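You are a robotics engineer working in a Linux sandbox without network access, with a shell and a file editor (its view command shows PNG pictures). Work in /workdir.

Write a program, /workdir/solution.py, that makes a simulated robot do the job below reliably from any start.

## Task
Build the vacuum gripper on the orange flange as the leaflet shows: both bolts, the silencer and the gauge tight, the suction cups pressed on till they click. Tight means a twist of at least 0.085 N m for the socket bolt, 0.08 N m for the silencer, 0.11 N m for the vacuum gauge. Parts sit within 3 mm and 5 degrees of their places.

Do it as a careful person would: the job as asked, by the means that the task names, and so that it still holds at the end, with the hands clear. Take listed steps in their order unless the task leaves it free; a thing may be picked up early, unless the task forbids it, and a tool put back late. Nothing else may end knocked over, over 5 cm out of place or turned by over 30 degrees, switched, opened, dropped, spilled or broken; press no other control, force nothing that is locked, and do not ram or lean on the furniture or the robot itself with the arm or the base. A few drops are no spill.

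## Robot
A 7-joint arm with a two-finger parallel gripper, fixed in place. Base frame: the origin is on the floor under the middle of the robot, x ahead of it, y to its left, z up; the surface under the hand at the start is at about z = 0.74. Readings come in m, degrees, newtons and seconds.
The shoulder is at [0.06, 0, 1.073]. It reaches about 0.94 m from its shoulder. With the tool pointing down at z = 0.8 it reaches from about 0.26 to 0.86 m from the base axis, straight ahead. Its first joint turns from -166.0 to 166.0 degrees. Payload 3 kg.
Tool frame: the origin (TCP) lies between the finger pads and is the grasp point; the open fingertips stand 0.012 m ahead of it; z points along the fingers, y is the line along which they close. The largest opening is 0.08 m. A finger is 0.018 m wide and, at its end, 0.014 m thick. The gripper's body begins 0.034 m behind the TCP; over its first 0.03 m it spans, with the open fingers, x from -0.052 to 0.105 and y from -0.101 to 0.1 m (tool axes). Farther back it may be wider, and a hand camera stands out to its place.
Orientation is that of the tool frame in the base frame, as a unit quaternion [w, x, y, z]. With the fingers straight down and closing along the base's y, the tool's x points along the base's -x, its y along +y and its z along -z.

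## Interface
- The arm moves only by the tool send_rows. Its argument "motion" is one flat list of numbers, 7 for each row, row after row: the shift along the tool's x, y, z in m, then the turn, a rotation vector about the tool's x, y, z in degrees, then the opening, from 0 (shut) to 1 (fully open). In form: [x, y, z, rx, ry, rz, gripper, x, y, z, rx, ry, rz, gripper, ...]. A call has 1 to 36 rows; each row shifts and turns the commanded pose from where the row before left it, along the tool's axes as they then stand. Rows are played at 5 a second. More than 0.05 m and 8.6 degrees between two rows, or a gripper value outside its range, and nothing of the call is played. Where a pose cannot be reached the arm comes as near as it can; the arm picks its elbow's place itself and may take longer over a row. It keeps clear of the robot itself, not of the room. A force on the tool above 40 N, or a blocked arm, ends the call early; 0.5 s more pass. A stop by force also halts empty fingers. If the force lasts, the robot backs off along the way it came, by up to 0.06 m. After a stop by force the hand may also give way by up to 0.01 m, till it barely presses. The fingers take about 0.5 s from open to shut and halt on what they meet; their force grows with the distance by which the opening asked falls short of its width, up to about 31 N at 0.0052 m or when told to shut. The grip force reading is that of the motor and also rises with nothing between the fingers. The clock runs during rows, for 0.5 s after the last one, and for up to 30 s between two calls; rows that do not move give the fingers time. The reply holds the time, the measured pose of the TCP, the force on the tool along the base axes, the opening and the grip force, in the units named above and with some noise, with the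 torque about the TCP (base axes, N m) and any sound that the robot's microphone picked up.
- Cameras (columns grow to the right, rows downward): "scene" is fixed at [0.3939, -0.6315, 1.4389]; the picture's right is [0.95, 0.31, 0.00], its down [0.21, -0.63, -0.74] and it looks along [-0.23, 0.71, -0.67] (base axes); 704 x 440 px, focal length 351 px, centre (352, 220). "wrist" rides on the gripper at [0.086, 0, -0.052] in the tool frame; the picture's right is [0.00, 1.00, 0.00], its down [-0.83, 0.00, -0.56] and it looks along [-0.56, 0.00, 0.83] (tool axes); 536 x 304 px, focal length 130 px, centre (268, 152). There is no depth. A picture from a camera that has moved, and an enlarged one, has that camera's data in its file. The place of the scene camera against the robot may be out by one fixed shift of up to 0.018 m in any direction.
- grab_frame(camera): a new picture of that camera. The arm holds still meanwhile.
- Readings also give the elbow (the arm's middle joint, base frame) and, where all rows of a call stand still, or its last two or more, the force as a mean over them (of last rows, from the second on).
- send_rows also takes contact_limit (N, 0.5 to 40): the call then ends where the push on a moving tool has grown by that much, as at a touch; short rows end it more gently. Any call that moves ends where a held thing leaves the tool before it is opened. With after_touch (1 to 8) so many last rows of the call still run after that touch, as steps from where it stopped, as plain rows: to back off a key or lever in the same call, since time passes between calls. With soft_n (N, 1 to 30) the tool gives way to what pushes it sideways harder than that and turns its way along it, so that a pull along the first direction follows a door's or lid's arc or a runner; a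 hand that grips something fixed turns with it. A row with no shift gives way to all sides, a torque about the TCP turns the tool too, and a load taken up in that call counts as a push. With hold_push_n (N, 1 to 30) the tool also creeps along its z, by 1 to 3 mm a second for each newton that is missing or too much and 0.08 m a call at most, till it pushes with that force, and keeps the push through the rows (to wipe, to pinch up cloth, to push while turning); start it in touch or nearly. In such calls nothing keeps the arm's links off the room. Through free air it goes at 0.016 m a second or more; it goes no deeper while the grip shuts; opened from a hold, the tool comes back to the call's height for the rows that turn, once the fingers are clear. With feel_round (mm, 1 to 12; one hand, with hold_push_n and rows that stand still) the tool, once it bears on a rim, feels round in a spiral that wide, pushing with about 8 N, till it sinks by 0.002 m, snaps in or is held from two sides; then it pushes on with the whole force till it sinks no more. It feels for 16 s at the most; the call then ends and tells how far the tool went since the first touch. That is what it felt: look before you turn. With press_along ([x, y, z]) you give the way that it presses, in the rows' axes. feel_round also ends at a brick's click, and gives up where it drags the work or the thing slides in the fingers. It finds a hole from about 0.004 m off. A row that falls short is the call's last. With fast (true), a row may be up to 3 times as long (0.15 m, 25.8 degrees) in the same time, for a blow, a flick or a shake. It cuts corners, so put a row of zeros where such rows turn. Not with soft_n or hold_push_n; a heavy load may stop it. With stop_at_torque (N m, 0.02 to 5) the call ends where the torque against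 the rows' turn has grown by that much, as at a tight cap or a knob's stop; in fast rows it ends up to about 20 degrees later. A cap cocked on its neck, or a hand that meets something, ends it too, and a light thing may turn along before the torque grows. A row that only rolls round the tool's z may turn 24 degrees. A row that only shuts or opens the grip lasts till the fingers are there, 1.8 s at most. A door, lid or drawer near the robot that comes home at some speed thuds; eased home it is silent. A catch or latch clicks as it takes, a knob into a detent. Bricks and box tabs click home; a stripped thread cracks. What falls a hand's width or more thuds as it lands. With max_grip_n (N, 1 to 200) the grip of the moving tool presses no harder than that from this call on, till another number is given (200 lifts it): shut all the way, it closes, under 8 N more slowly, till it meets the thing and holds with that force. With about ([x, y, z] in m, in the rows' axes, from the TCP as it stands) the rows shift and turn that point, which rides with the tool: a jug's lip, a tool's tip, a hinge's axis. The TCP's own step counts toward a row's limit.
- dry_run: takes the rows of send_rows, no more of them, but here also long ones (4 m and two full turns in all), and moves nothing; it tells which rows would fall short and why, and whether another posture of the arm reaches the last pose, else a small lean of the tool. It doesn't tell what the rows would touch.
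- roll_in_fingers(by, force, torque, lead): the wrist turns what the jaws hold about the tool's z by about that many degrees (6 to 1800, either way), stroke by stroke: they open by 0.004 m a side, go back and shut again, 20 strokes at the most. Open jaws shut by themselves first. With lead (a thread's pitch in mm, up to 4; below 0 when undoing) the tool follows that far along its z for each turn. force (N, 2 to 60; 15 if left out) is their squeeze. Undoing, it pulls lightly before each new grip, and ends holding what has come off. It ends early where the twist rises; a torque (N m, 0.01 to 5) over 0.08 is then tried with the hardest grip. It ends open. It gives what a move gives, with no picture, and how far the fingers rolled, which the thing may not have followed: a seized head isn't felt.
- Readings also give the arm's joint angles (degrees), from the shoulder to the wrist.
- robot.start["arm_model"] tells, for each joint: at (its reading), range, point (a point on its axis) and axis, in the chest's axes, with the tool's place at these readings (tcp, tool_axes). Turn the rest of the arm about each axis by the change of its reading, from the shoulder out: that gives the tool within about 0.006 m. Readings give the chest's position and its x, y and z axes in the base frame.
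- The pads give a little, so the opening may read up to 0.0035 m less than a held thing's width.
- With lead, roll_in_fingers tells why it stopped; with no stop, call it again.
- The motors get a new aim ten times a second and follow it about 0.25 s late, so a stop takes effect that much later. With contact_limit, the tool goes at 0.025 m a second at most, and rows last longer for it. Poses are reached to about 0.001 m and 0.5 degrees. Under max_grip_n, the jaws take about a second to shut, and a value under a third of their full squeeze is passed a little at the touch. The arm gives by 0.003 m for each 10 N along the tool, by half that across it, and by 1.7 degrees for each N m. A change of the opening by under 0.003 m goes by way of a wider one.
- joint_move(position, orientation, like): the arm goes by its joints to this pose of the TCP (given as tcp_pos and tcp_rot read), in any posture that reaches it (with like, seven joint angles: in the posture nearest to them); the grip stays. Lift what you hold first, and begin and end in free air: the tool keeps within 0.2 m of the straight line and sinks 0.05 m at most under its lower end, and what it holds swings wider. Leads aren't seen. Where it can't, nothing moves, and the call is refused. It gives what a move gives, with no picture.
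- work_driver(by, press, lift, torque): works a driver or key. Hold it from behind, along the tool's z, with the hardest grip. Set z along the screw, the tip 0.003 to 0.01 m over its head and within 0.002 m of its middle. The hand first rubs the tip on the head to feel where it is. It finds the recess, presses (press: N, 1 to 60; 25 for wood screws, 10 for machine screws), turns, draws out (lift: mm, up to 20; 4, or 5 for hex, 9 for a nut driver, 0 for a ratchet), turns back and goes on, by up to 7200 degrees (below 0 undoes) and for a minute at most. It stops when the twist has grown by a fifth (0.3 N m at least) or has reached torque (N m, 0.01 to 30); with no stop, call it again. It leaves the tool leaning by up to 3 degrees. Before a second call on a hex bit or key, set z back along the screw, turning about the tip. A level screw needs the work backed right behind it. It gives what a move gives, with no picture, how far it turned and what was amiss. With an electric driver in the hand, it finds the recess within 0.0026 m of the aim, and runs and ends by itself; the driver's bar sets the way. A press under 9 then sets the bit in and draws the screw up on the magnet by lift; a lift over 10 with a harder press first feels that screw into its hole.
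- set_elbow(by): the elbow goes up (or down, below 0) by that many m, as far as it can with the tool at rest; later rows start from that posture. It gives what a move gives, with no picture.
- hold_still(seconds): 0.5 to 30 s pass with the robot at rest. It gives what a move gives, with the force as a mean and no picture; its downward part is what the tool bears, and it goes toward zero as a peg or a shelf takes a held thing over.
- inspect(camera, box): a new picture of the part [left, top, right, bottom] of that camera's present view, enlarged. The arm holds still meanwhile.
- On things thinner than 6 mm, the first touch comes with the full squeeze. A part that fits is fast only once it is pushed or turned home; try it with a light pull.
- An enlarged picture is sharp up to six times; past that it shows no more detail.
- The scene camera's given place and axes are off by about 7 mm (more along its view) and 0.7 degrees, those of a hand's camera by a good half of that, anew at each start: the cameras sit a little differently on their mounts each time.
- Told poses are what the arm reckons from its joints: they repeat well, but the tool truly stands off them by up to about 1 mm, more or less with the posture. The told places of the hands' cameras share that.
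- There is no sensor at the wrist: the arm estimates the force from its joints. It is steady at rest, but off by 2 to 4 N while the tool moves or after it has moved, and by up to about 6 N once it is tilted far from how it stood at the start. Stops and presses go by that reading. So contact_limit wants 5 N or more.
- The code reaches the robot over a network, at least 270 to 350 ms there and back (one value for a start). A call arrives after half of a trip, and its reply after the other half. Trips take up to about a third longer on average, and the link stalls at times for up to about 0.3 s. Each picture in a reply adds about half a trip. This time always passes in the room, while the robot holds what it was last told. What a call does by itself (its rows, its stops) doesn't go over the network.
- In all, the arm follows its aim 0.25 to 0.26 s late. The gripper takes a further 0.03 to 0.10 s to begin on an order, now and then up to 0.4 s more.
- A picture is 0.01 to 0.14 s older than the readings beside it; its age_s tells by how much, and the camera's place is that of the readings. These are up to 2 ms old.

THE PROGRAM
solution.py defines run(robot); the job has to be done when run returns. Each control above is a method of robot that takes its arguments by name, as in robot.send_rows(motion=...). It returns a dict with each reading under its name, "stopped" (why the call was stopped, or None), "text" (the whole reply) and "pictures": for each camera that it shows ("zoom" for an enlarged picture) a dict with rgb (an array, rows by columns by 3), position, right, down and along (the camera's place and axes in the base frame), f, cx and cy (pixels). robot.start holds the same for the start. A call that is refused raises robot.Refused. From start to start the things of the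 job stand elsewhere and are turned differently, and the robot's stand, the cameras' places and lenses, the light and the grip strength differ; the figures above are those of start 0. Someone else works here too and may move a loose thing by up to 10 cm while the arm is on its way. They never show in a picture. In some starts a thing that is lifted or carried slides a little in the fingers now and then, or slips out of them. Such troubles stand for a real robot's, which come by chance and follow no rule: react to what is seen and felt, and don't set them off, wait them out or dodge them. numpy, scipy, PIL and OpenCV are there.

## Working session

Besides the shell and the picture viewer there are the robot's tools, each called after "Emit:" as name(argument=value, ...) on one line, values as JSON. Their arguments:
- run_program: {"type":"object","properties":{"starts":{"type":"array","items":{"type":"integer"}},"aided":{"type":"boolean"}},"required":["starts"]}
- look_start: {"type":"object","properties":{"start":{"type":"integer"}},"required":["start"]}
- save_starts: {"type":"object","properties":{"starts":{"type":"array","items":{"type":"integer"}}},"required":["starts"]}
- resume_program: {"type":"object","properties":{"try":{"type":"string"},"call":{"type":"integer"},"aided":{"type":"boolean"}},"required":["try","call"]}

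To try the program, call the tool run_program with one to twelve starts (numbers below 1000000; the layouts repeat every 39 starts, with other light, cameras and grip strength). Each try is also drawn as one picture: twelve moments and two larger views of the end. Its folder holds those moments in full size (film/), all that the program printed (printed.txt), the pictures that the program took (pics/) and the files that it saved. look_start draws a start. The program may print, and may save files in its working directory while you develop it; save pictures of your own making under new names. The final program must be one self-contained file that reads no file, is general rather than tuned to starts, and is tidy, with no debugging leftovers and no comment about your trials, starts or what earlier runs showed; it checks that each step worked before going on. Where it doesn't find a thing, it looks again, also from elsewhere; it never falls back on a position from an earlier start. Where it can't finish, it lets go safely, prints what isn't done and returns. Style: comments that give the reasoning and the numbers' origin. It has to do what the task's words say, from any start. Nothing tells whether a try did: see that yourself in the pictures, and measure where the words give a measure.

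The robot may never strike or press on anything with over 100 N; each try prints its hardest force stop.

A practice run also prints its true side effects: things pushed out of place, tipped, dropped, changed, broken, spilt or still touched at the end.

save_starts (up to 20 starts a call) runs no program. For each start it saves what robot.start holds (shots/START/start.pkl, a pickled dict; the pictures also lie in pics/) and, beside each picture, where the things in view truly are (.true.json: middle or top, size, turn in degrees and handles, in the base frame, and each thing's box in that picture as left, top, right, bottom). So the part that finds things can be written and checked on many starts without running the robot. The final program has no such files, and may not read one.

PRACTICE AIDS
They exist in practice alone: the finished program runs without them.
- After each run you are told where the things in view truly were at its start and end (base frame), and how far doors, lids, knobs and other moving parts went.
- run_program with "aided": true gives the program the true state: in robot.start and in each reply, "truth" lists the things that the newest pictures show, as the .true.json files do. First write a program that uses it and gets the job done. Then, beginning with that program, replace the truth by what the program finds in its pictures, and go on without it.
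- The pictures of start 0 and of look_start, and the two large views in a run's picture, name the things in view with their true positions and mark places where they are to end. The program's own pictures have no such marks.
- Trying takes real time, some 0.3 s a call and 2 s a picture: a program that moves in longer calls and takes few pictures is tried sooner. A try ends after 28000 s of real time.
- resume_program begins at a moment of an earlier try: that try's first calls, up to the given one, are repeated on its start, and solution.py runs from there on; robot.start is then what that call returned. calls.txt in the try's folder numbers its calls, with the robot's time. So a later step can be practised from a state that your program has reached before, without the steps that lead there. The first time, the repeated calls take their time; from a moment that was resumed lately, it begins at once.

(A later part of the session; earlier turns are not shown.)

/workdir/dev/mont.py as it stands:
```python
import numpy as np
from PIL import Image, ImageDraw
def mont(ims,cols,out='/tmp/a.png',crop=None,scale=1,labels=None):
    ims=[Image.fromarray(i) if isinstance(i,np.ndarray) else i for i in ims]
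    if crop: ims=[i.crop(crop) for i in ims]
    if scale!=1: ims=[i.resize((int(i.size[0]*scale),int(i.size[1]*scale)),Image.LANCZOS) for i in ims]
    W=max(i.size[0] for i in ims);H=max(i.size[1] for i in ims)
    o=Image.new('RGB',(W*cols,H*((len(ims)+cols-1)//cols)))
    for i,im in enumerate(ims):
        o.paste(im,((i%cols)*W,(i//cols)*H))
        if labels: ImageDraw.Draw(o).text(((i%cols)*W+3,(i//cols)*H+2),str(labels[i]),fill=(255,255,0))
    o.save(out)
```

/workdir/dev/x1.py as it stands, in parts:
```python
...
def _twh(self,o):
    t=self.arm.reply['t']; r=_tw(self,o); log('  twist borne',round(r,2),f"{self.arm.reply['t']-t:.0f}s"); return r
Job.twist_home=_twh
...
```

Emit:
run_program(starts=[1,4,5,6,7,8,10,11,12,13,14,15])

```text
start 1: the program ran to its end; ended at 1025 s after 468 calls; force stops 0; side effects: none; picture: runs/026_start1/film.png
truly, at the start (base frame, m): adapter disc middle [0.331, 0.398, 0.747], turned 37.0 degrees; gripper plate middle [0.39, 0.548, 0.764], turned -36.0 degrees; ejector cartridge middle [0.506, 0.261, 0.758], turned 67.0 degrees; silencer middle [0.785, 0.369, 0.753], turned 15.0 degrees; vacuum gauge middle [0.407, 0.367, 0.753], turned 16.0 degrees; suction cup middle [0.548, 0.518, 0.753], turned 158.0 degrees; suction cup middle [0.789, 0.141, 0.753], turned 26.0 degrees; suction cup middle [0.604, 0.415, 0.761], turned -96.0 degrees; suction cup middle [0.567, 0.321, 0.761], turned -62.0 degrees; hex key middle [0.75, 0.287, 0.793], turned -40.0 degrees; peg board middle [0.636, 0.269, 0.747], turned -49.0 degrees; drilled block middle [0.712, 0.319, 0.751], turned -40.0 degrees
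truly, at the end (base frame, m): gripper plate middle [0.545, 0.425, 0.827], turned -45.0 degrees; silencer middle [0.545, 0.425, 0.837], turned -157.0 degrees; vacuum gauge middle [0.399, 0.442, 0.751], turned 12.0 degrees; suction cup middle [0.548, 0.518, 0.753], turned 158.0 degrees; suction cup middle [0.789, 0.141, 0.753], turned 26.0 degrees; suction cup middle [0.567, 0.321, 0.761], turned -62.0 degrees; leaflet middle [0.681, 0.642, 0.873], turned -33.0 degrees; hex key middle [0.749, 0.286, 0.793], turned -40.0 degrees; gauge stand middle [0.509, 0.566, 0.745], turned -45.0 degrees; drilled block middle [0.711, 0.319, 0.751], turned -40.0 degrees; peg board middle [0.636, 0.269, 0.747], turned -49.0 degrees
the silencer: the silencer does not come tight
the vacuum gauge: the vacuum gauge is not in the fingers as it should be
the vacuum gauge: the hand cannot get at the vacuum gauge
the vacuum gauge: the hand cannot get at the vacuum gauge
the vacuum gauge: the hand cannot get at the vacuum gauge
the vacuum gauge: the hand cannot get at the vacuum gauge
Not done: the vacuum gauge, suction cup 1, suction cup 2, suction cup 3, suction cup 4

start 4: the program ran to its end; ended at 337 s after 179 calls; force stops 0; side effects: none; picture: runs/026_start4/film.png
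truly, at the start (base frame, m): adapter disc middle [0.455, 0.428, 0.747], turned 157.0 degrees; gripper plate middle [0.285, 0.752, 0.764], turned 119.0 degrees; ejector cartridge middle [0.462, 0.599, 0.758], turned 83.0 degrees; socket bolt middle [0.664, 0.436, 0.756], turned -27.0 degrees; silencer middle [0.591, 0.506, 0.753], turned 27.0 degrees; vacuum gauge middle [0.386, 0.625, 0.753], turned 18.0 degrees; suction cup middle [0.55, 0.608, 0.753], turned -124.0 degrees; suction cup middle [0.813, 0.327, 0.753], turned -172.0 degrees; suction cup middle [0.617, 0.561, 0.753], turned 128.0 degrees; suction cup middle [0.555, 0.266, 0.753], turned 91.0 degrees
truly, at the end (base frame, m): adapter disc middle [0.509, 0.531, 0.797], turned -45.0 degrees; gripper plate middle [0.285, 0.752, 0.764], turned 119.0 degrees; ejector cartridge middle [0.462, 0.599, 0.758], turned 83.0 degrees; silencer middle [0.591, 0.506, 0.753], turned 27.0 degrees; vacuum gauge middle [0.386, 0.625, 0.753], turned 18.0 degrees; suction cup middle [0.645, 0.612, 0.753], turned -64.0 degrees; suction cup middle [0.813, 0.327, 0.753], turned -172.0 degrees; suction cup middle [0.617, 0.561, 0.753], turned 128.0 degrees; suction cup middle [0.555, 0.266, 0.753], turned 91.0 degrees; hex key middle [0.758, 0.483, 0.793], turned -28.0 degrees; leaflet middle [0.762, 0.694, 0.873], turned -43.0 degrees; gauge stand middle [0.474, 0.672, 0.745], turned -45.0 degrees; drilled block middle [0.714, 0.506, 0.751], turned -28.0 degrees; peg board middle [0.612, 0.35, 0.747], turned -45.0 degrees
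the gripper plate: something on the bench has been moved
the gripper plate: the hand cannot get at the suction cup
the gripper plate: the hand cannot get at the suction cup
the gripper plate: the hand cannot get at the suction cup
the gripper plate: the hand cannot get at the suction cup
Not done: the gripper plate, putting in bolt 1, putting in bolt 2, tightening bolt 1, tightening bolt 2, putting the key back, the ejector cartridge, the silencer, the vacuum gauge, suction cup 1, suction cup 2, suction cup 3, suction cup 4

start 5: the program ran to its end; ended at 1432 s after 703 calls; force stops 0; side effects: vg cup1 is still touched; picture: runs/026_start5/film.png
truly, at the start (base frame, m): adapter disc middle [0.001, 0.597, 0.747], turned 80.0 degrees; gripper plate middle [-0.115, 0.601, 0.764], turned 86.0 degrees; ejector cartridge middle [0.223, 0.662, 0.758], turned -48.0 degrees; socket bolt middle [0.183, 0.777, 0.756], turned -113.0 degrees; silencer middle [0.174, 0.566, 0.753], turned -3.0 degrees; vacuum gauge middle [0.032, 0.765, 0.753], turned 114.0 degrees; suction cup middle [0.182, 0.667, 0.761], turned 176.0 degrees; suction cup middle [0.027, 0.654, 0.753], turned -77.0 degrees; suction cup middle [0.088, 0.722, 0.753], turned -155.0 degrees; suction cup middle [0.144, 0.5, 0.753], turned -46.0 degrees; peg board middle [0.335, 0.58, 0.747], turned 0.0 degrees; hex key middle [0.374, 0.68, 0.793], turned -34.0 degrees; drilled block middle [0.333, 0.708, 0.751], turned -34.0 degrees
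truly, at the end (base frame, m): gripper plate middle [0.135, 0.635, 0.827], turned 0.0 degrees; silencer middle [0.135, 0.635, 0.837], turned 21.0 degrees; vacuum gauge middle [0.18, 0.635, 0.85], turned 148.0 degrees; suction cup middle [0.065, 0.663, 0.857], turned -128.0 degrees; suction cup middle [0.133, 0.723, 1.079], turned -47.0 degrees; suction cup middle [0.205, 0.663, 0.857], turned 18.0 degrees; suction cup middle [0.205, 0.607, 0.857], turned -47.0 degrees; leaflet middle [0.091, 0.928, 0.873], turned 4.0 degrees; hex key middle [0.371, 0.682, 0.793], turned -33.0 degrees; gauge stand middle [0.01, 0.71, 0.745], turned 0.0 degrees; drilled block middle [0.333, 0.708, 0.751], turned -34.0 degrees; peg board middle [0.335, 0.58, 0.747], turned 0.0 degrees
suction cup 4: no loose suction cup is to be seen
suction cup 4: there is no place to put the suction cup down
suction cup 4: there is no place to put the suction cup down
suction cup 4: there is no place to put the suction cup down
suction cup 4: there is no place to put the suction cup down
letting go: there is no place to put the suction cup down
Not done: suction cup 4

start 6: the program ran to its end; ended at 1226 s after 560 calls; force stops 0; side effects: none; picture: runs/026_start6/film.png
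truly, at the start (base frame, m): adapter disc middle [0.568, 0.145, 0.747], turned 28.0 degrees; gripper plate middle [0.689, 0.176, 0.764], turned -76.0 degrees; ejector cartridge middle [0.668, -0.108, 0.758], turned 64.0 degrees; silencer middle [0.571, -0.192, 0.753], turned -150.0 degrees; vacuum gauge middle [0.583, 0.019, 0.753], turned -7.0 degrees; suction cup middle [0.649, -0.023, 0.753], turned 9.0 degrees; suction cup middle [0.851, -0.122, 0.753], turned 0.0 degrees; suction cup middle [0.663, -0.392, 0.753], turned -84.0 degrees; suction cup middle [0.711, -0.417, 0.753], turned -84.0 degrees; peg board middle [0.655, -0.242, 0.747], turned -94.0 degrees
truly, at the end (base frame, m): gripper plate middle [0.735, -0.035, 0.827], turned -90.0 degrees; socket bolt middle [0.735, -0.054, 0.801], turned 13.0 degrees; socket bolt middle [0.735, -0.016, 0.801], turned -115.0 degrees; silencer middle [0.735, -0.035, 0.837], turned -129.0 degrees; vacuum gauge middle [0.735, -0.08, 0.85], turned 26.0 degrees; suction cup middle [0.707, -0.105, 0.857], turned 46.0 degrees; suction cup middle [0.763, -0.106, 0.857], turned -138.0 degrees; suction cup middle [0.707, 0.035, 0.857], turned 33.0 degrees; suction cup middle [0.763, 0.034, 0.857], turned -42.0 degrees; gauge stand middle [0.81, 0.09, 0.745], turned -90.0 degrees; leaflet middle [1.019, -0.088, 0.873], turned -100.0 degrees; peg board middle [0.655, -0.242, 0.747], turned -94.0 degrees; hex key middle [0.777, -0.307, 0.793], turned -85.0 degrees; drilled block middle [0.775, -0.259, 0.751], turned -85.0 degrees
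The gripper is built.

start 7: the program ran to its end; ended at 1120 s after 521 calls; force stops 0; side effects: none; picture: runs/026_start7/film.png
truly, at the start (base frame, m): adapter disc middle [0.288, 0.575, 0.747], turned 92.0 degrees; gripper plate middle [0.248, 0.813, 0.764], turned -145.0 degrees; ejector cartridge middle [0.33, 0.493, 0.758], turned -18.0 degrees; silencer middle [0.71, 0.474, 0.753], turned 74.0 degrees; vacuum gauge middle [0.488, 0.625, 0.753], turned -177.0 degrees; suction cup middle [0.411, 0.501, 0.761], turned 66.0 degrees; suction cup middle [0.611, 0.493, 0.753], turned -147.0 degrees; suction cup middle [0.393, 0.409, 0.753], turned 131.0 degrees; suction cup middle [0.447, 0.327, 0.753], turned 27.0 degrees; hex key middle [0.574, 0.418, 0.793], turned -51.0 degrees; peg board middle [0.506, 0.385, 0.747], turned -45.0 degrees; drilled block middle [0.542, 0.457, 0.751], turned -51.0 degrees
truly, at the end (base frame, m): gripper plate middle [0.403, 0.566, 0.827], turned -45.0 degrees; socket bolt middle [0.39, 0.579, 0.801], turned -168.0 degrees; socket bolt middle [0.416, 0.552, 0.801], turned 47.0 degrees; silencer middle [0.403, 0.566, 0.837], turned -2.0 degrees; vacuum gauge middle [0.435, 0.534, 0.85], turned 97.0 degrees; suction cup middle [0.373, 0.635, 0.857], turned 52.0 degrees; suction cup middle [0.473, 0.536, 0.857], turned -89.0 degrees; suction cup middle [0.433, 0.497, 0.857], turned 139.0 degrees; suction cup middle [0.334, 0.595, 0.857], turned 50.0 degrees; gauge stand middle [0.368, 0.707, 0.745], turned -45.0 degrees; hex key middle [0.573, 0.418, 0.793], turned -51.0 degrees; drilled block middle [0.542, 0.457, 0.751], turned -51.0 degrees; peg board middle [0.506, 0.385, 0.747],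 turned -45.0 degrees; leaflet middle [0.583, 0.815, 0.873], turned -39.0 degrees
the adapter disc: something on the bench has been moved
The gripper is built.

start 8: the program ran to its end; ended at 1131 s after 485 calls; force stops 0; side effects: none; picture: runs/026_start8/film.png
truly, at the start (base frame, m): adapter disc middle [0.156, 0.511, 0.747], turned 53.0 degrees; gripper plate middle [0.084, 0.641, 0.764], turned -101.0 degrees; ejector cartridge middle [0.483, 0.368, 0.758], turned 130.0 degrees; silencer middle [0.244, 0.46, 0.753], turned -73.0 degrees; vacuum gauge middle [0.255, 0.586, 0.753], turned -87.0 degrees; suction cup middle [0.375, 0.237, 0.753], turned -117.0 degrees; suction cup middle [0.421, 0.174, 0.753], turned 116.0 degrees; suction cup middle [0.266, 0.332, 0.753], turned -104.0 degrees; suction cup middle [0.631, 0.316, 0.753], turned 93.0 degrees; gauge stand middle [0.297, 0.636, 0.745], turned -45.0 degrees; hex key middle [0.528, 0.469, 0.793], turned -44.0 degrees; drilled block middle [0.493, 0.504, 0.751], turned -44.0 degrees; peg board middle [0.435, 0.315, 0.747], turned -45.0 degrees
truly, at the end (base frame, m): gripper plate middle [0.332, 0.495, 0.827], turned -45.0 degrees; socket bolt middle [0.346, 0.482, 0.801], turned 128.0 degrees; socket bolt middle [0.319, 0.508, 0.801], turned -78.0 degrees; silencer middle [0.332, 0.495, 0.837], turned -16.0 degrees; vacuum gauge middle [0.364, 0.463, 0.85], turned -119.0 degrees; suction cup middle [0.361, 0.426, 0.857], turned -93.0 degrees; suction cup middle [0.303, 0.565, 0.857], turned 149.0 degrees; suction cup middle [0.401, 0.465, 0.857], turned -53.0 degrees; suction cup middle [0.263, 0.525, 0.857], turned 118.0 degrees; gauge stand middle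 [0.297, 0.636, 0.745], turned -45.0 degrees; hex key middle [0.528, 0.469, 0.793], turned -44.0 degrees; drilled block middle [0.492, 0.503, 0.751], turned -44.0 degrees; peg board middle [0.435, 0.315, 0.747], turned -45.0 degrees; leaflet middle [0.598, 0.634, 0.873], turned -47.0 degrees
The gripper is built.

start 10: the program ran to its end; ended at 1529 s after 537 calls; force stops 0; side effects: none; picture: runs/026_start10/film.png
truly, at the start (base frame, m): adapter disc middle [0.379, 0.305, 0.747], turned -81.0 degrees; gripper plate middle [0.26, 0.584, 0.764], turned -59.0 degrees; ejector cartridge middle [0.34, 0.448, 0.758], turned -10.0 degrees; socket bolt middle [0.487, 0.58, 0.756], turned -150.0 degrees; socket bolt middle [0.549, 0.555, 0.756], turned -168.0 degrees; silencer middle [0.629, 0.179, 0.753], turned 38.0 degrees; vacuum gauge middle [0.587, 0.491, 0.753], turned 40.0 degrees; suction cup middle [0.695, 0.343, 0.753], turned -177.0 degrees; suction cup middle [0.396, 0.407, 0.753], turned -35.0 degrees; suction cup middle [0.632, 0.437, 0.753], turned -74.0 degrees; suction cup middle [0.503, 0.194, 0.753], turned -164.0 degrees; peg board middle [0.541, 0.279, 0.747], turned -45.0 degrees; hex key middle [0.621, 0.355, 0.793], turned -45.0 degrees; drilled block middle [0.585, 0.39, 0.751], turned -45.0 degrees
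truly, at the end (base frame, m): gripper plate middle [0.438, 0.46, 0.827], turned -45.0 degrees; socket bolt middle [0.452, 0.446, 0.801], turned -155.0 degrees; socket bolt middle [0.425, 0.473, 0.801], turned 31.0 degrees; silencer middle [0.438, 0.46, 0.837], turned 77.0 degrees; vacuum gauge middle [0.47, 0.428, 0.85], turned 82.0 degrees; suction cup middle [0.408, 0.529, 0.857], turned 164.0 degrees; suction cup middle [0.507, 0.43, 0.857], turned -41.0 degrees; suction cup middle [0.468, 0.39, 0.857], turned -32.0 degrees; suction cup middle [0.369, 0.489, 0.857], turned -137.0 degrees; gauge stand middle [0.403, 0.601, 0.745], turned -45.0 degrees; drilled block middle [0.584, 0.389, 0.751], turned -46.0 degrees; peg board middle [0.541, 0.279, 0.747], turned -45.0 degrees; leaflet middle [0.674, 0.674, 0.873], turned -58.0 degrees
suction cup 1: there is no clear way for the hand
The gripper is built.

start 11: the program ran to its end; ended at 525 s after 375 calls; force stops 0; side effects: vg bolt0 is still touched; picture: runs/026_start11/film.png
truly, at the start (base frame, m): adapter disc middle [0.504, 0.359, 0.747], turned -52.0 degrees; gripper plate middle [0.354, 0.525, 0.764], turned -41.0 degrees; ejector cartridge middle [0.605, 0.363, 0.758], turned 53.0 degrees; socket bolt middle [0.604, 0.163, 0.756], turned 26.0 degrees; silencer middle [0.566, 0.488, 0.753], turned -16.0 degrees; vacuum gauge middle [0.415, 0.407, 0.753], turned -51.0 degrees; suction cup middle [0.479, 0.28, 0.753], turned -22.0 degrees; suction cup middle [0.515, 0.242, 0.753], turned -145.0 degrees; suction cup middle [0.83, 0.177, 0.753], turned -79.0 degrees; suction cup middle [0.724, 0.445, 0.753], turned 38.0 degrees; peg board middle [0.647, 0.244,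 0.747], turned -45.0 degrees; hex key middle [0.765, 0.269, 0.793], turned -47.0 degrees; drilled block middle [0.731, 0.306, 0.751], turned -47.0 degrees
truly, at the end (base frame, m): gripper plate middle [0.545, 0.424, 0.828], turned -45.0 degrees; socket bolt middle [0.62, 0.502, 1.069], turned 134.0 degrees; silencer middle [0.566, 0.488, 0.753], turned -16.0 degrees; vacuum gauge middle [0.415, 0.407, 0.753], turned -51.0 degrees; suction cup middle [0.479, 0.28, 0.753], turned -22.0 degrees; suction cup middle [0.515, 0.242, 0.753], turned -145.0 degrees; suction cup middle [0.83, 0.177, 0.753], turned -79.0 degrees; suction cup middle [0.724, 0.445, 0.753], turned 38.0 degrees; leaflet middle [0.805, 0.626, 0.873], turned -47.0 degrees; gauge stand middle [0.509, 0.566, 0.745], turned -45.0 degrees; hex key middle [0.765, 0.269, 0.793], turned -47.0 degrees; drilled block middle [0.731, 0.306, 0.751], turned -47.0 degrees; peg board middle [0.647, 0.244, 0.747], turned -45.0 degrees
putting in bolt 2: something on the bench has been moved
putting in bolt 2: there is no place to put the socket bolt down
putting in bolt 2: there is no place to put the socket bolt down
putting in bolt 2: there is no place to put the socket bolt down
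putting in bolt 2: there is no place to put the socket bolt down
letting go: there is no place to put the socket bolt down
Not done: putting in bolt 2, tightening bolt 1, tightening bolt 2, putting the key back, the ejector cartridge, the silencer, the vacuum gauge, suction cup 1, suction cup 2, suction cup 3, suction cup 4

start 12: the program ran to its end; ended at 1184 s after 591 calls; force stops 0; side effects: none; picture: runs/026_start12/film.png
truly, at the start (base frame, m): adapter disc middle [0.243, 0.427, 0.747], turned -65.0 degrees; gripper plate middle [0.212, 0.58, 0.764], turned 43.0 degrees; ejector cartridge middle [0.476, 0.208, 0.758], turned 119.0 degrees; socket bolt middle [0.418, 0.56, 0.756], turned 62.0 degrees; socket bolt middle [0.343, 0.438, 0.756], turned -31.0 degrees; silencer middle [0.414, 0.385, 0.753], turned -121.0 degrees; vacuum gauge middle [0.345, 0.559, 0.753], turned -127.0 degrees; suction cup middle [0.583, 0.519, 0.753], turned 109.0 degrees; suction cup middle [0.486, 0.603, 0.753], turned -80.0 degrees; suction cup middle [0.432, 0.291, 0.753], turned 57.0 degrees; suction cup middle [0.666, 0.194, 0.753], turned -147.0 degrees; peg board middle [0.541, 0.279, 0.747], turned -45.0 degrees
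truly, at the end (base frame, m): gripper plate middle [0.438, 0.459, 0.827], turned -45.0 degrees; socket bolt middle [0.425, 0.473, 0.801], turned -110.0 degrees; socket bolt middle [0.452, 0.446, 0.801], turned 39.0 degrees; silencer middle [0.438, 0.459, 0.837], turned -73.0 degrees; vacuum gauge middle [0.47, 0.428, 0.85], turned 9.0 degrees; suction cup middle [0.508, 0.43, 0.857], turned 65.0 degrees; suction cup middle [0.408, 0.529, 0.858], turned -75.0 degrees; suction cup middle [0.468, 0.39, 0.857], turned 69.0 degrees; suction cup middle [0.369, 0.489, 0.857], turned -142.0 degrees; gauge stand middle [0.403, 0.601, 0.745], turned -45.0 degrees; peg board middle [0.541, 0.279, 0.747], turned -45.0 degrees; hex key middle [0.672, 0.379, 0.793], turned -24.0 degrees; drilled block middle [0.627, 0.4, 0.751], turned -24.0 degrees; leaflet middle [0.606, 0.731, 0.873], turned -38.0 degrees
putting in bolt 2: the socket bolt does not show in the fingers as it should
suction cup 4: the suction cup is not in the fingers as it should be
The gripper is built.

start 13: the program ran to its end; ended at 730 s after 303 calls; force stops 0; side effects: vg key is still touched; picture: runs/026_start13/film.png
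truly, at the start (base frame, m): adapter disc middle [0.274, 0.527, 0.747], turned 150.0 degrees; gripper plate middle [0.291, 0.705, 0.764], turned 36.0 degrees; ejector cartridge middle [0.479, 0.314, 0.758], turned -56.0 degrees; socket bolt middle [0.343, 0.446, 0.756], turned -28.0 degrees; socket bolt middle [0.388, 0.459, 0.756], turned -111.0 degrees; silencer middle [0.632, 0.511, 0.753], turned 37.0 degrees; vacuum gauge middle [0.561, 0.621, 0.753], turned 134.0 degrees; suction cup middle [0.49, 0.612, 0.753], turned 154.0 degrees; suction cup middle [0.389, 0.558, 0.753], turned 79.0 degrees; suction cup middle [0.569, 0.52, 0.753], turned -6.0 degrees; suction cup middle [0.783, 0.367, 0.753], turned 161.0 degrees; hex key middle [0.664, 0.378, 0.793], turned -38.0 degrees; peg board middle [0.576, 0.315, 0.747], turned -45.0 degrees; drilled block middle [0.624, 0.408, 0.751], turned -38.0 degrees; gauge stand middle [0.438, 0.636, 0.745], turned -45.0 degrees
truly, at the end (base frame, m): gripper plate middle [0.474, 0.495, 0.827], turned -45.0 degrees; socket bolt middle [0.46, 0.508, 0.801], turned 175.0 degrees; socket bolt middle [0.487, 0.482, 0.801], turned -77.0 degrees; silencer middle [0.632, 0.511, 0.753], turned 37.0 degrees; vacuum gauge middle [0.561, 0.621, 0.753], turned 134.0 degrees; suction cup middle [0.49, 0.612, 0.753], turned 154.0 degrees; suction cup middle [0.263, 0.523, 0.753], turned 49.0 degrees; suction cup middle [0.569, 0.52, 0.753], turned -6.0 degrees; suction cup middle [0.783, 0.367, 0.753], turned 161.0 degrees; hex key middle [0.46, 0.507, 0.894], turned -8.0 degrees; gauge stand middle [0.438, 0.636, 0.745], turned -45.0 degrees; drilled block middle [0.624, 0.408, 0.751], turned -38.0 degrees; peg board middle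 [0.576, 0.315, 0.747], turned -45.0 degrees; leaflet middle [0.76, 0.655, 0.873], turned -53.0 degrees
tightening bolt 2: the key has slid askew in the fingers
on.py", line 1867, in run
    globals().get('experiment',Job.work)(c)
    ~~~~~~~~~~~~~~~~~~~~~~~~~~~~~~~~~~~~^^^
  File "solution.py", line 1720, in work
    while steps and self.attempt(*steps[0]):
                    ~~~~~~~~~~~~^^^^^^^^^^^
  File "solution.py", line 1842, in _a
    return _a0(self,name,step,given)
  File "solution.py", line 1703, in attempt
    step(*given)
    ~~~~^^^^^^^^
  File "solution.py", line 1604, in return_key
    self.insert(self.loose(block_kind)[0], self.key_seat, 17, None, force=7)
                ~~~~~~~~~~~~~~~~~~~~~~^^^
IndexError: list index out of range

start 14: the program ran to its end; ended at 893 s after 402 calls; force stops 0; side effects: none; picture: runs/026_start14/film.png
truly, at the start (base frame, m): adapter disc middle [0.446, 0.421, 0.747], turned -98.0 degrees; gripper plate middle [0.302, 0.574, 0.764], turned -10.0 degrees; ejector cartridge middle [0.665, 0.162, 0.758], turned 46.0 degrees; silencer middle [0.52, 0.346, 0.753], turned -76.0 degrees; vacuum gauge middle [0.721, 0.429, 0.753], turned -82.0 degrees; suction cup middle [0.5, 0.477, 0.753], turned 116.0 degrees; suction cup middle [0.661, 0.469, 0.753], turned -135.0 degrees; suction cup middle [0.821, 0.342, 0.753], turned -87.0 degrees; suction cup middle [0.682, 0.423, 0.753], turned -33.0 degrees; gauge stand middle [0.544, 0.53, 0.745], turned -45.0 degrees
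truly, at the end (base frame, m): gripper plate middle [0.58, 0.389, 0.827], turned -45.0 degrees; silencer middle [0.58, 0.389, 0.837], turned -72.0 degrees; vacuum gauge middle [0.73, 0.354, 0.751], turned -82.0 degrees; suction cup middle [0.5, 0.477, 0.753], turned 116.0 degrees; suction cup middle [0.661, 0.469, 0.753], turned -135.0 degrees; suction cup middle [0.821, 0.342, 0.753], turned -87.0 degrees; suction cup middle [0.682, 0.423, 0.753], turned -33.0 degrees; leaflet middle [0.784, 0.624, 0.873], turned -53.0 degrees; gauge stand middle [0.544, 0.53, 0.745], turned -45.0 degrees; hex key middle [0.792, 0.237, 0.793], turned -34.0 degrees; drilled block middle [0.753, 0.262, 0.751], turned -33.0 degrees; peg board middle [0.682, 0.209, 0.747], turned -45.0 degrees
the vacuum gauge: the vacuum gauge is not in the fingers as it should be
the vacuum gauge: the hand cannot get at the vacuum gauge
the vacuum gauge: the hand cannot get at the vacuum gauge
the vacuum gauge: the hand cannot get at the vacuum gauge
the vacuum gauge: the hand cannot get at the vacuum gauge
Not done: the vacuum gauge, suction cup 1, suction cup 2, suction cup 3, suction cup 4

start 15: the program ran to its end; ended at 1102 s after 473 calls; force stops 0; side effects: none; picture: runs/026_start15/film.png
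truly, at the start (base frame, m): adapter disc middle [0.118, 0.689, 0.747], turned -69.0 degrees; gripper plate middle [0.207, 0.847, 0.764], turned -139.0 degrees; ejector cartridge middle [0.447, 0.499, 0.758], turned -1.0 degrees; socket bolt middle [0.373, 0.374, 0.756], turned 136.0 degrees; silencer middle [0.439, 0.246, 0.753], turned 70.0 degrees; vacuum gauge middle [0.533, 0.555, 0.753], turned -32.0 degrees; suction cup middle [0.285, 0.483, 0.753], turned 163.0 degrees; suction cup middle [0.577, 0.507, 0.753], turned -46.0 degrees; suction cup middle [0.523, 0.211, 0.753], turned 68.0 degrees; suction cup middle [0.37, 0.44, 0.761], turned 123.0 degrees; hex key middle [0.544, 0.392, 0.793], turned -64.0 degrees; peg board middle [0.439, 0.395, 0.747], turned -46.0 degrees
truly, at the end (base frame, m): gripper plate middle [0.332, 0.566, 0.827], turned -46.0 degrees; socket bolt middle [0.346, 0.552, 0.801], turned 84.0 degrees; socket bolt middle [0.319, 0.579, 0.801], turned -28.0 degrees; silencer middle [0.332, 0.566, 0.837], turned 97.0 degrees; vacuum gauge middle [0.364, 0.534, 0.85], turned -2.0 degrees; suction cup middle [0.361, 0.496, 0.857], turned 158.0 degrees; suction cup middle [0.303, 0.635, 0.857], turned -36.0 degrees; suction cup middle [0.263, 0.596, 0.857], turned 108.0 degrees; suction cup middle [0.401, 0.535, 0.857], turned -142.0 degrees; gauge stand middle [0.297, 0.707, 0.745], turned -45.0 degrees; peg board middle [0.439, 0.395, 0.747], turned -46.0 degrees; hex key middle [0.541, 0.391, 0.793], turned -65.0 degrees; drilled block middle [0.522, 0.436, 0.751], turned -65.0 degrees; leaflet middle [0.606, 0.755, 0.873], turned -49.0 degrees
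The gripper is built.
```

```bash
cd /workdir; grep -h "twist borne\|height silencer\|height vacuum" runs/026_*/log.txt | tr '\n' ';' | sed 's/  */ /g; s/twist borne/T/g; s/height //g; s/vacuum //g'; echo; sed -n '/==== 10/,$p' runs/026_start1/log.txt | cut -c1-200 | head -70
```

```text
 silencer 22.72 want 23.4; T 0.02 17s; silencer 19.95 want 19.5; T 0.28 9s; silencer 20.01 want 19.5; silencer 22.9 want 23.4; T 0.28 9s; silencer 19.96 want 19.5; gauge 34.87 want 35.5; T 0.3 9s; gauge 31.88 want 32.6; silencer 23.25 want 23.4; T 0.36 9s; silencer 20.14 want 19.5; gauge 35.18 want 35.5; T 0.36 9s; gauge 32.38 want 32.6; silencer 23.17 want 23.4; T 0.38 11s; silencer 20.02 want 19.5; silencer 23.1 want 23.4; T 0.26 9s; silencer 19.97 want 19.5; gauge 34.95 want 35.5; T 0.38 9s; gauge 32.02 want 32.6; silencer 23.1 want 23.4; T 0.32 9s; silencer 20.03 want 19.5; gauge 35.03 want 35.5; T 0.42 9s; gauge 32.05 want 32.6; silencer 23.09 want 23.4; T 0.3 9s; silencer 19.92 want 19.5; gauge 34.97 want 35.5; T 0.46 9s; gauge 32.03 want 32.6; silencer 23.01 want 23.4; T 0.44 9s; silencer 19.99 want 19.5; gauge 34.97 want 35.5; T 0.62 8s; gauge 31.99 want 32.6; silencer 23.19 want 23.4; T 0.52 10s; silencer 20.13 want 19.5; gauge 35.17 want 35.5; T 0.43 10s; gauge 32.22 want 32.6;
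==== 10 the silencer t=656 call=263 [ 20.  30.  23. 105. -15.  48. -34.]
> pick silencer t=656 call=263 [785. 370. 753.] tilt 0 yaw 37 lean 10 depth 6
 o94 fit_resting SILENCER 0.90 [-0.61 -0.6   0.13  0.    0.    0.  ]
 o95 fit_resting SILENCER 0.89 [0.07 0.08 0.12 0.   0.   0.  ]
 o96 fit_resting SILENCER 0.91 [0.07 0.08 0.42 0.   0.   0.  ]
  home_in [-0.04  0.1   0.09] 7.5s
 o97 fit_resting SILENCER 0.89 [-0.04 -0.03 -0.19  0.    0.    0.  ]
 o98 check_grip SILENCER 0.79 [ 0.    0.02 -0.08 -0.07 -0.08  0.  ]
> bring gripper plate t=677 call=277
 o99 check_grip SILENCER 0.79 [ 0.03  0.07 -0.06  0.   -0.02  0.  ]
 o100 bring PLATE 0.84 [-0.02  0.34  0.13  0.    0.    0.01]
 o101 check_grip SILENCER 0.78 [-0.02  0.09 -0.03 -0.03 -0.06  0.  ]
 o102 bring PLATE 0.84 [ 0.02  0.02 -0.1   0.    0.    0.01]
  home_in [ 0.09 -0.14 -0.41] 7.4s
  t=697.4 send_rows {'contact_limit': 8} 
     tcp_pos: [0.5446, 0.4256, 0.8545]; wrist_force: [-0.6, -1.2, 2.4]; moment: [-0.07, 0.01, -0.21]; width: 0.025; grasp_force: 34.1
> let_go  t=697 call=289
 o103 height_over PLATE 0.87 [ 0.01 -0.13 -0.1   0.    0.    0.  ]
 o104 height_over SILENCER 0.76 [ 0.03  0.11 -0.08 -0.13  0.    0.  ]
 o105 height_over SILENCER 0.76 [ 0.03  0.12 -0.05 -0.12  0.01  0.  ]
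  height silencer 22.72 want 23.4
  home_in [-0.39 -0.23  0.4 ] 9.4s
  t=779.9 roll_in_fingers {'by': 1440, 'force': 15, 'torque': 0.18, 'lead': 1.4} 
     tcp_pos: [0.5442, 0.4249, 0.8513]; wrist_force: [0.1, -0.5, 0.4]; mean force: [0.55, -0.64, 0.15]; moment: [-0.07, 0.01, -0.16]; width: 0.0396; grasp_force: 0.0; fingers rolled: 1070.0; strokes: 
  t=802.7 roll_in_fingers {'by': 1440, 'force': 15, 'torque': 0.18, 'lead': 1.4} STOP:the twist at the wrist rose to the torque asked for
     tcp_pos: [0.5441, 0.4251, 0.8512]; wrist_force: [0.6, 0.3, 1.6]; mean force: [0.36, 0.32, 1.48]; moment: [-0.12, 0.01, -0.08]; width: 0.0402; grasp_force: 0.0; fingers rolled: 27.0; strokes: 2; s
  home_in [ 0.11 -0.33  0.35] 1.6s
  twist borne 0.02 17s
 o106 height_over PLATE 0.83 [-0.05 -0.27  0.02  0.    0.   -0.09]
 o107 height_over SILENCER 0.86 [ 0.01  0.1  -0.15 -0.02  0.04  0.  ]
 o108 height_over SILENCER 0.85 [ 0.01  0.1  -0.05 -0.03  0.05  0.  ]
  height silencer 19.95 want 19.5
!! TROUBLE the silencer does not come tight ['run', 'work', 'attempt', 'screw_on']
> recover  t=827 call=323
> survey t=834
     drilled block [711. 320. 751.] tilt 0 1.22
     hex key [749. 288. 793.] tilt 0 0.00
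     peg board [635. 270. 748.] tilt 0 1.06
     gauge stand [508. 567. 745.] tilt 0 1.20
     suction cup [789. 143. 753.] tilt 0 1.16
     suction cup [547. 518. 753.] tilt 0 1.13
     suction cup [179. 605. 752.] tilt 0 1.07
     suction cup [567. 323. 761.] tilt 0 1.00
     vacuum gauge [407. 367. 754.] tilt 0 0.92
  home_in [-0.29  0.17  0.4 ] 7.3s
  t=880.6 roll_in_fingers {'by': 1440, 'force': 15, 'torque': 0.18, 'lead': 1.4} STOP:the twist at the wrist rose to the torque asked for
     tcp_pos: [0.5441, 0.4248, 0.8539]; wrist_force: [1.6, 0.6, -0.7]; mean force: [1.56, 0.65, -0.69]; moment: [-0.19, 0.15, 0.07]; width: 0.0402; grasp_force: 0.1; fingers rolled: 45.0; strokes: 2; 
  home_in [ 0.01 -0.13  0.15] 1.7s
  twist borne 0.28 9s
 o110 height_over PLATE 0.83 [ 0.02 -0.27  0.07  0.    0.   -0.15]
 o111 height_over SILENCER 0.84 [-0.01  0.11 -0.09 -0.07  0.04  0.  ]
 o112 height_over SILENCER 0.84 [-0.01  0.1  -0.37 -0.07  0.04  0.  ]
  height silencer 20.01 want 19.5
==== 11 the vacuum gauge t=898 call=366 [ 31.  28.  11. 105.  -7.  48. -19.]
> pick vacuum gauge t=898 call=366 [407. 367. 754.] tilt 0 yaw -93 lean 0 depth 7
 o113 fit_resting GAUGE 0.93 [ 0.02 -0.08  0.05  0.    0.    0.  ]
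 o114 fit_resting GAUGE 0.93 [ 0.04 -0.06  0.05  0.    0.    0.  ]
 o115 fit_resting GAUGE 0.48 [-0.   -0.01  0.01  0.    0.    0.  ]
  home_in [0.   0.34 0.6 ] 2.7s
 o116 fit_resting GAUGE 0.32 [-0.   -0.01  0.01  0.    0.    0.  ]
!! TROUBLE the vacuum gauge is not in the fingers as it should be ['mount', 'fetch', 'pick', 'check_grip']
> recover  t=911 call=375
!! TROUBLE the vacuum gauge is not in the fingers as it should be ['work', 'attempt', 'recover', 'check_grip']
> survey t=916
     drilled block [711. 320. 751.] tilt 0 1.23
     hex key [749. 288. 793.] tilt 0 0.00
     peg board [635. 271. 749.] tilt 0 1.05
     gauge stand [508. 566. 745.] tilt 0 1.23
     suction cup [547. 518. 754.] tilt 0 1.12
     suction cup [789. 143. 753.] tilt 0 1.12
```

```bash
cd /workdir; sed -n '/==== 11/,$p' runs/026_start14/log.txt | cut -c1-200 | head -30; echo; sed -n '/==== 15/,$p' runs/026_start12/log.txt | cut -c1-200 | head -40; sed -n '/==== 5/,/==== 6/p' runs/026_start12/log.txt | cut -c1-200 | grep -v "^     [a-z]" | head -40
```

```text
==== 11 the vacuum gauge t=758 call=300 [ 25.  29.  13. 104.  -8.  49. -14.]
> pick vacuum gauge t=758 call=300 [722. 429. 754.] tilt 0 yaw 203 lean 0 depth 7
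 o103 fit_resting GAUGE 0.93 [ 0.17  0.17 -0.23  0.    0.    0.  ]
 o104 fit_resting GAUGE 0.93 [ 0.18  0.19 -0.23  0.    0.    0.  ]
 o105 fit_resting GAUGE 0.48 [ 0.02  0.01 -0.03  0.    0.    0.  ]
  home_in [0.29 0.22 0.49] 2.7s
 o106 fit_resting GAUGE 0.32 [ 0. -0. -0.  0.  0.  0.]
!! TROUBLE the vacuum gauge is not in the fingers as it should be ['mount', 'fetch', 'pick', 'check_grip']
> recover  t=771 call=309
!! TROUBLE the vacuum gauge is not in the fingers as it should be ['work', 'attempt', 'recover', 'check_grip']
> survey t=777
     drilled block [748. 266. 752.] tilt 0 0.70
     hex key [790. 238. 794.] tilt 0 0.00
     peg board [683. 209. 750.] tilt 0 1.26
     gauge stand [545. 530. 745.] tilt 0 1.22
     suction cup [822. 342. 753.] tilt 0 1.23
     suction cup [661. 469. 753.] tilt 0 1.23
     suction cup [683. 423. 753.] tilt 180 1.07
     suction cup [500. 477. 752.] tilt 0 1.04
     vacuum gauge [730. 354. 751.] tilt 55 0.74
> make_room vacuum gauge t=793 call=332
!! TROUBLE the hand cannot get at the vacuum gauge ['screw_on', 'mount', 'fetch', 'make_room']
> recover  t=793 call=332
> survey t=807
     drilled block [748. 266. 751.] tilt 0 0.71
     hex key [790. 238. 793.] tilt 0 0.00
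     peg board [683. 208. 749.] tilt 0 1.26
     gauge stand [545. 531. 744.] tilt 0 1.22
     suction cup [662. 469. 753.] tilt 0 1.24
     suction cup [822. 342. 753.] tilt 0 1.23

==== 15 suction cup 4 t=1048 call=490 [ 60.  24.  -3. 108.   2.  48. -45.]
> pick suction cup t=1048 call=490 [665. 195. 755.] tilt 0 yaw -122 lean 0 depth -2
 o172 fit_resting CUP 0.90 [ 0.61  0.47 -1.48  0.    0.    0.  ]
 o173 fit_resting CUP 0.90 [ 0.62  0.79 -1.46  0.    0.    0.  ]
 o174 fit_resting CUP 0.44 [ 0.08  0.14 -0.22  0.    0.    0.  ]
  home_in [-0.13  0.41  0.01] 4.8s
 o175 fit_resting CUP 0.28 [ 0.01  0.03 -0.04  0.    0.    0.  ]
!! TROUBLE the suction cup is not in the fingers as it should be ['mount', 'fetch', 'pick', 'check_grip']
> recover  t=1064 call=501
!! TROUBLE the suction cup is not in the fingers as it should be ['work', 'attempt', 'recover', 'check_grip']
> survey t=1069
     drilled block [627. 401. 751.] tilt 0 1.13
     hex key [673. 380. 793.] tilt 0 0.00
     peg board [541. 279. 750.] tilt 0 1.25
     gauge stand [403. 602. 744.] tilt 0 1.19
     suction cup [604. 116. 754.] tilt 180 1.06
> pick suction cup t=1087 call=525 [604. 116. 754.] tilt 180 yaw -138 lean 56 depth 9
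 o177 fit_resting CUP 0.97 [ 0.31  0.81 -1.28  0.    0.    0.  ]
 o178 fit_resting CUP 0.97 [-0.37 -0.19 -1.26  0.    0.    0.  ]
 o179 fit_resting CUP 0.92 [-0.28 -0.09 -0.39  0.    0.    0.  ]
  home_in [ 0.03 -0.05 -0.22] 2.4s
 o180 fit_resting CUP 0.90 [0.06 0.05 0.17 0.   0.   0.  ]
 o181 check_grip CUP 0.79 [ 0.05  0.16  0.02 -0.1  -0.41  0.  ]
> put_down  t=1104 call=535
  t=1124.4 send_rows {'contact_limit': 10} 
     tcp_pos: [0.1845, 0.5056, 0.7644]; wrist_force: [-0.1, -1.4, 2.8]; moment: [0.0, -0.18, -0.09]; width: 0.0136; grasp_force: 37.1
> let_go  t=1124 call=540
> survey t=1129
     drilled block [627. 400. 752.] tilt 0 1.15
     hex key [673. 380. 794.] tilt 0 0.00
     peg board [541. 279. 750.] tilt 0 1.18
     gauge stand [403. 601. 745.] tilt 0 1.16
     suction cup [190. 513. 751.] tilt 80 0.59
> pick suction cup t=1147 call=565 [190. 513. 751.] tilt 80 yaw 259 lean 50 depth 7
 o183 fit_resting CUP 0.66 [-0.26  1.26 -0.3   8.33 -1.04 -1.38]
 o184 fit_resting CUP 0.59 [ 0.03  1.67  0.17  7.84 -0.64 -2.41]
 o185 fit_resting CUP 0.63 [-0.01  0.54  1.69  2.31 -0.94 -2.01]
  home_in [-0.02 -0.24 -0.32] 2.4s
 o186 fit_resting CUP 0.57 [ 0.07 -0.02  0.22  0.07 -0.78 -0.74]
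 o187 check_grip CUP 0.50 [ 0.04 -0.13 -0.11 -0.21  0.23  0.  ]
==== 5 putting in bolt 2 t=159 call=118 [ 16.  26.  33. 117. -21.  42. -63.]
> pick socket bolt t=159 call=118 [419. 560. 756.] tilt 0 yaw -123 lean 20 depth 7
 o41 fit_resting BOLT 0.85 [-0.39  0.63  0.02  0.    0.    0.  ]
 o42 fit_resting BOLT 0.83 [-0.06 -0.04 -0.01  0.    0.    0.  ]
 o43 fit_resting BOLT 0.85 [ 0.    0.01 -0.01  0.    0.    0.  ]
  home_in [-0.12  0.1  -0.21] 4.8s
 o44 fit_resting BOLT 0.83 [ 0.    0.   -0.01  0.    0.    0.  ]
 o45 check_grip BOLT 0.33 [-0.01  0.22 -0.05 -0.17  0.23  0.  ]
 o46 check_grip BOLT 0.28 [ 0.25  0.06  0.23 -0.09  0.21  0.  ]
!! TROUBLE the socket bolt does not show in the fingers as it should ['mount', 'fetch', 'pick', 'check_grip']
> recover  t=176 call=130
 o47 check_grip BOLT 0.88 [-0.04  0.2  -0.01 -0.8   0.04  0.  ]
> survey t=180
> put_down  t=195 call=153
  t=210.3 send_rows {'contact_limit': 10} 
> let_go  t=210 call=156
> pick socket bolt t=214 call=159 [189. 525. 756.] tilt 1 yaw -64 lean 0 depth 8
 o49 fit_resting BOLT 0.90 [ 0.24 -0.27 -0.14  0.    0.    0.  ]
 o50 fit_resting BOLT 0.91 [-0.06  0.02 -0.08  0.    0.    0.  ]
 o51 fit_resting BOLT 0.87 [-0.07 -0.02 -0.02  0.    0.    0.  ]
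  home_in [-0.06 -0.16  0.37] 4.6s
 o52 fit_resting BOLT 0.90 [-0.04  0.07 -0.08  0.    0.    0.  ]
 o53 check_grip BOLT 0.85 [-0.08  0.15 -0.99 -0.27  0.12  0.  ]
> bring gripper plate t=228 call=171
 o54 check_grip BOLT 0.85 [-0.09  0.17 -0.91 -0.17 -0.24  0.  ]
 o55 bring PLATE 0.88 [ 0.07 -0.35  0.03  0.    0.    0.01]
 o56 check_grip BOLT 0.85 [-0.08  0.16 -0.89 -0.18 -0.24  0.  ]
 o57 bring PLATE 0.86 [-0.03  0.09  0.03  0.    0.    0.01]
  home_in [-0.13 -0.29  0.06] 6.9s
  t=246.3 send_rows {'contact_limit': 8} STOP:stopped in row 11: the force on the tool changed by as much 
> let_go  t=246 call=183
 o58 height_over PLATE 0.87 [-0.16 -0.07 -0.14  0.    0.    0.16]
 o59 height_over BOLT 0.86 [-0.02  0.19  0.25 -0.28 -0.03  0.  ]
 o60 height_over BOLT 0.86 [-0.03  0.19 -0.09 -0.27 -0.05  0.  ]
  height socket bolt -15.35 want -15.0
==== 6 tightening bolt 1 t=250 call=187 [ 43.  23.  10. 116.  -5.  41.  91.]
```

```bash
cd /workdir; cat ov.py; ls runs/026_start12/pics | sed -n '1,3p'; python3 - <<'P'
from PIL import Image
import glob
ims=[Image.open(glob.glob(f'/workdir/runs/026_start{s}/o{n:03d}*')[0]) for s,n in ((1,116),(12,175),(12,45))]
W=1500
ims=[i.resize((W,int(i.height*W/i.width))) if i.width>W else i for i in ims]
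o=Image.new('RGB',(W,sum(i.height for i in ims))); y=0
for i in ims: o.paste(i,(0,y)); y+=i.height
o.save('/tmp/a.png')
P
```

```text
import sys,glob
sys.path.insert(0,'/workdir/dev')
from mont import mont
from PIL import Image
d=sys.argv[1] if '/' in sys.argv[1] else glob.glob(f'/workdir/runs/{sys.argv[1]}*')[0]
ims=[];lab=[]
for a in sys.argv[2:]:
    f=(glob.glob(f'{d}/o{int(a):03d}_*') if a.isdigit() else glob.glob(f'{d}/{a}*'))[0]
    im=Image.open(f); 
    if im.size[0]>1072: im=im.crop((im.size[0]-1072,0,im.size[0],608))
    ims.append(im.resize((536,304),Image.LANCZOS)); lab.append(f.split('/')[-1])
mont(ims,3 if len(ims)>4 else 2,labels=lab)
000_scene.json
000_scene.png
000_wrist.json
```

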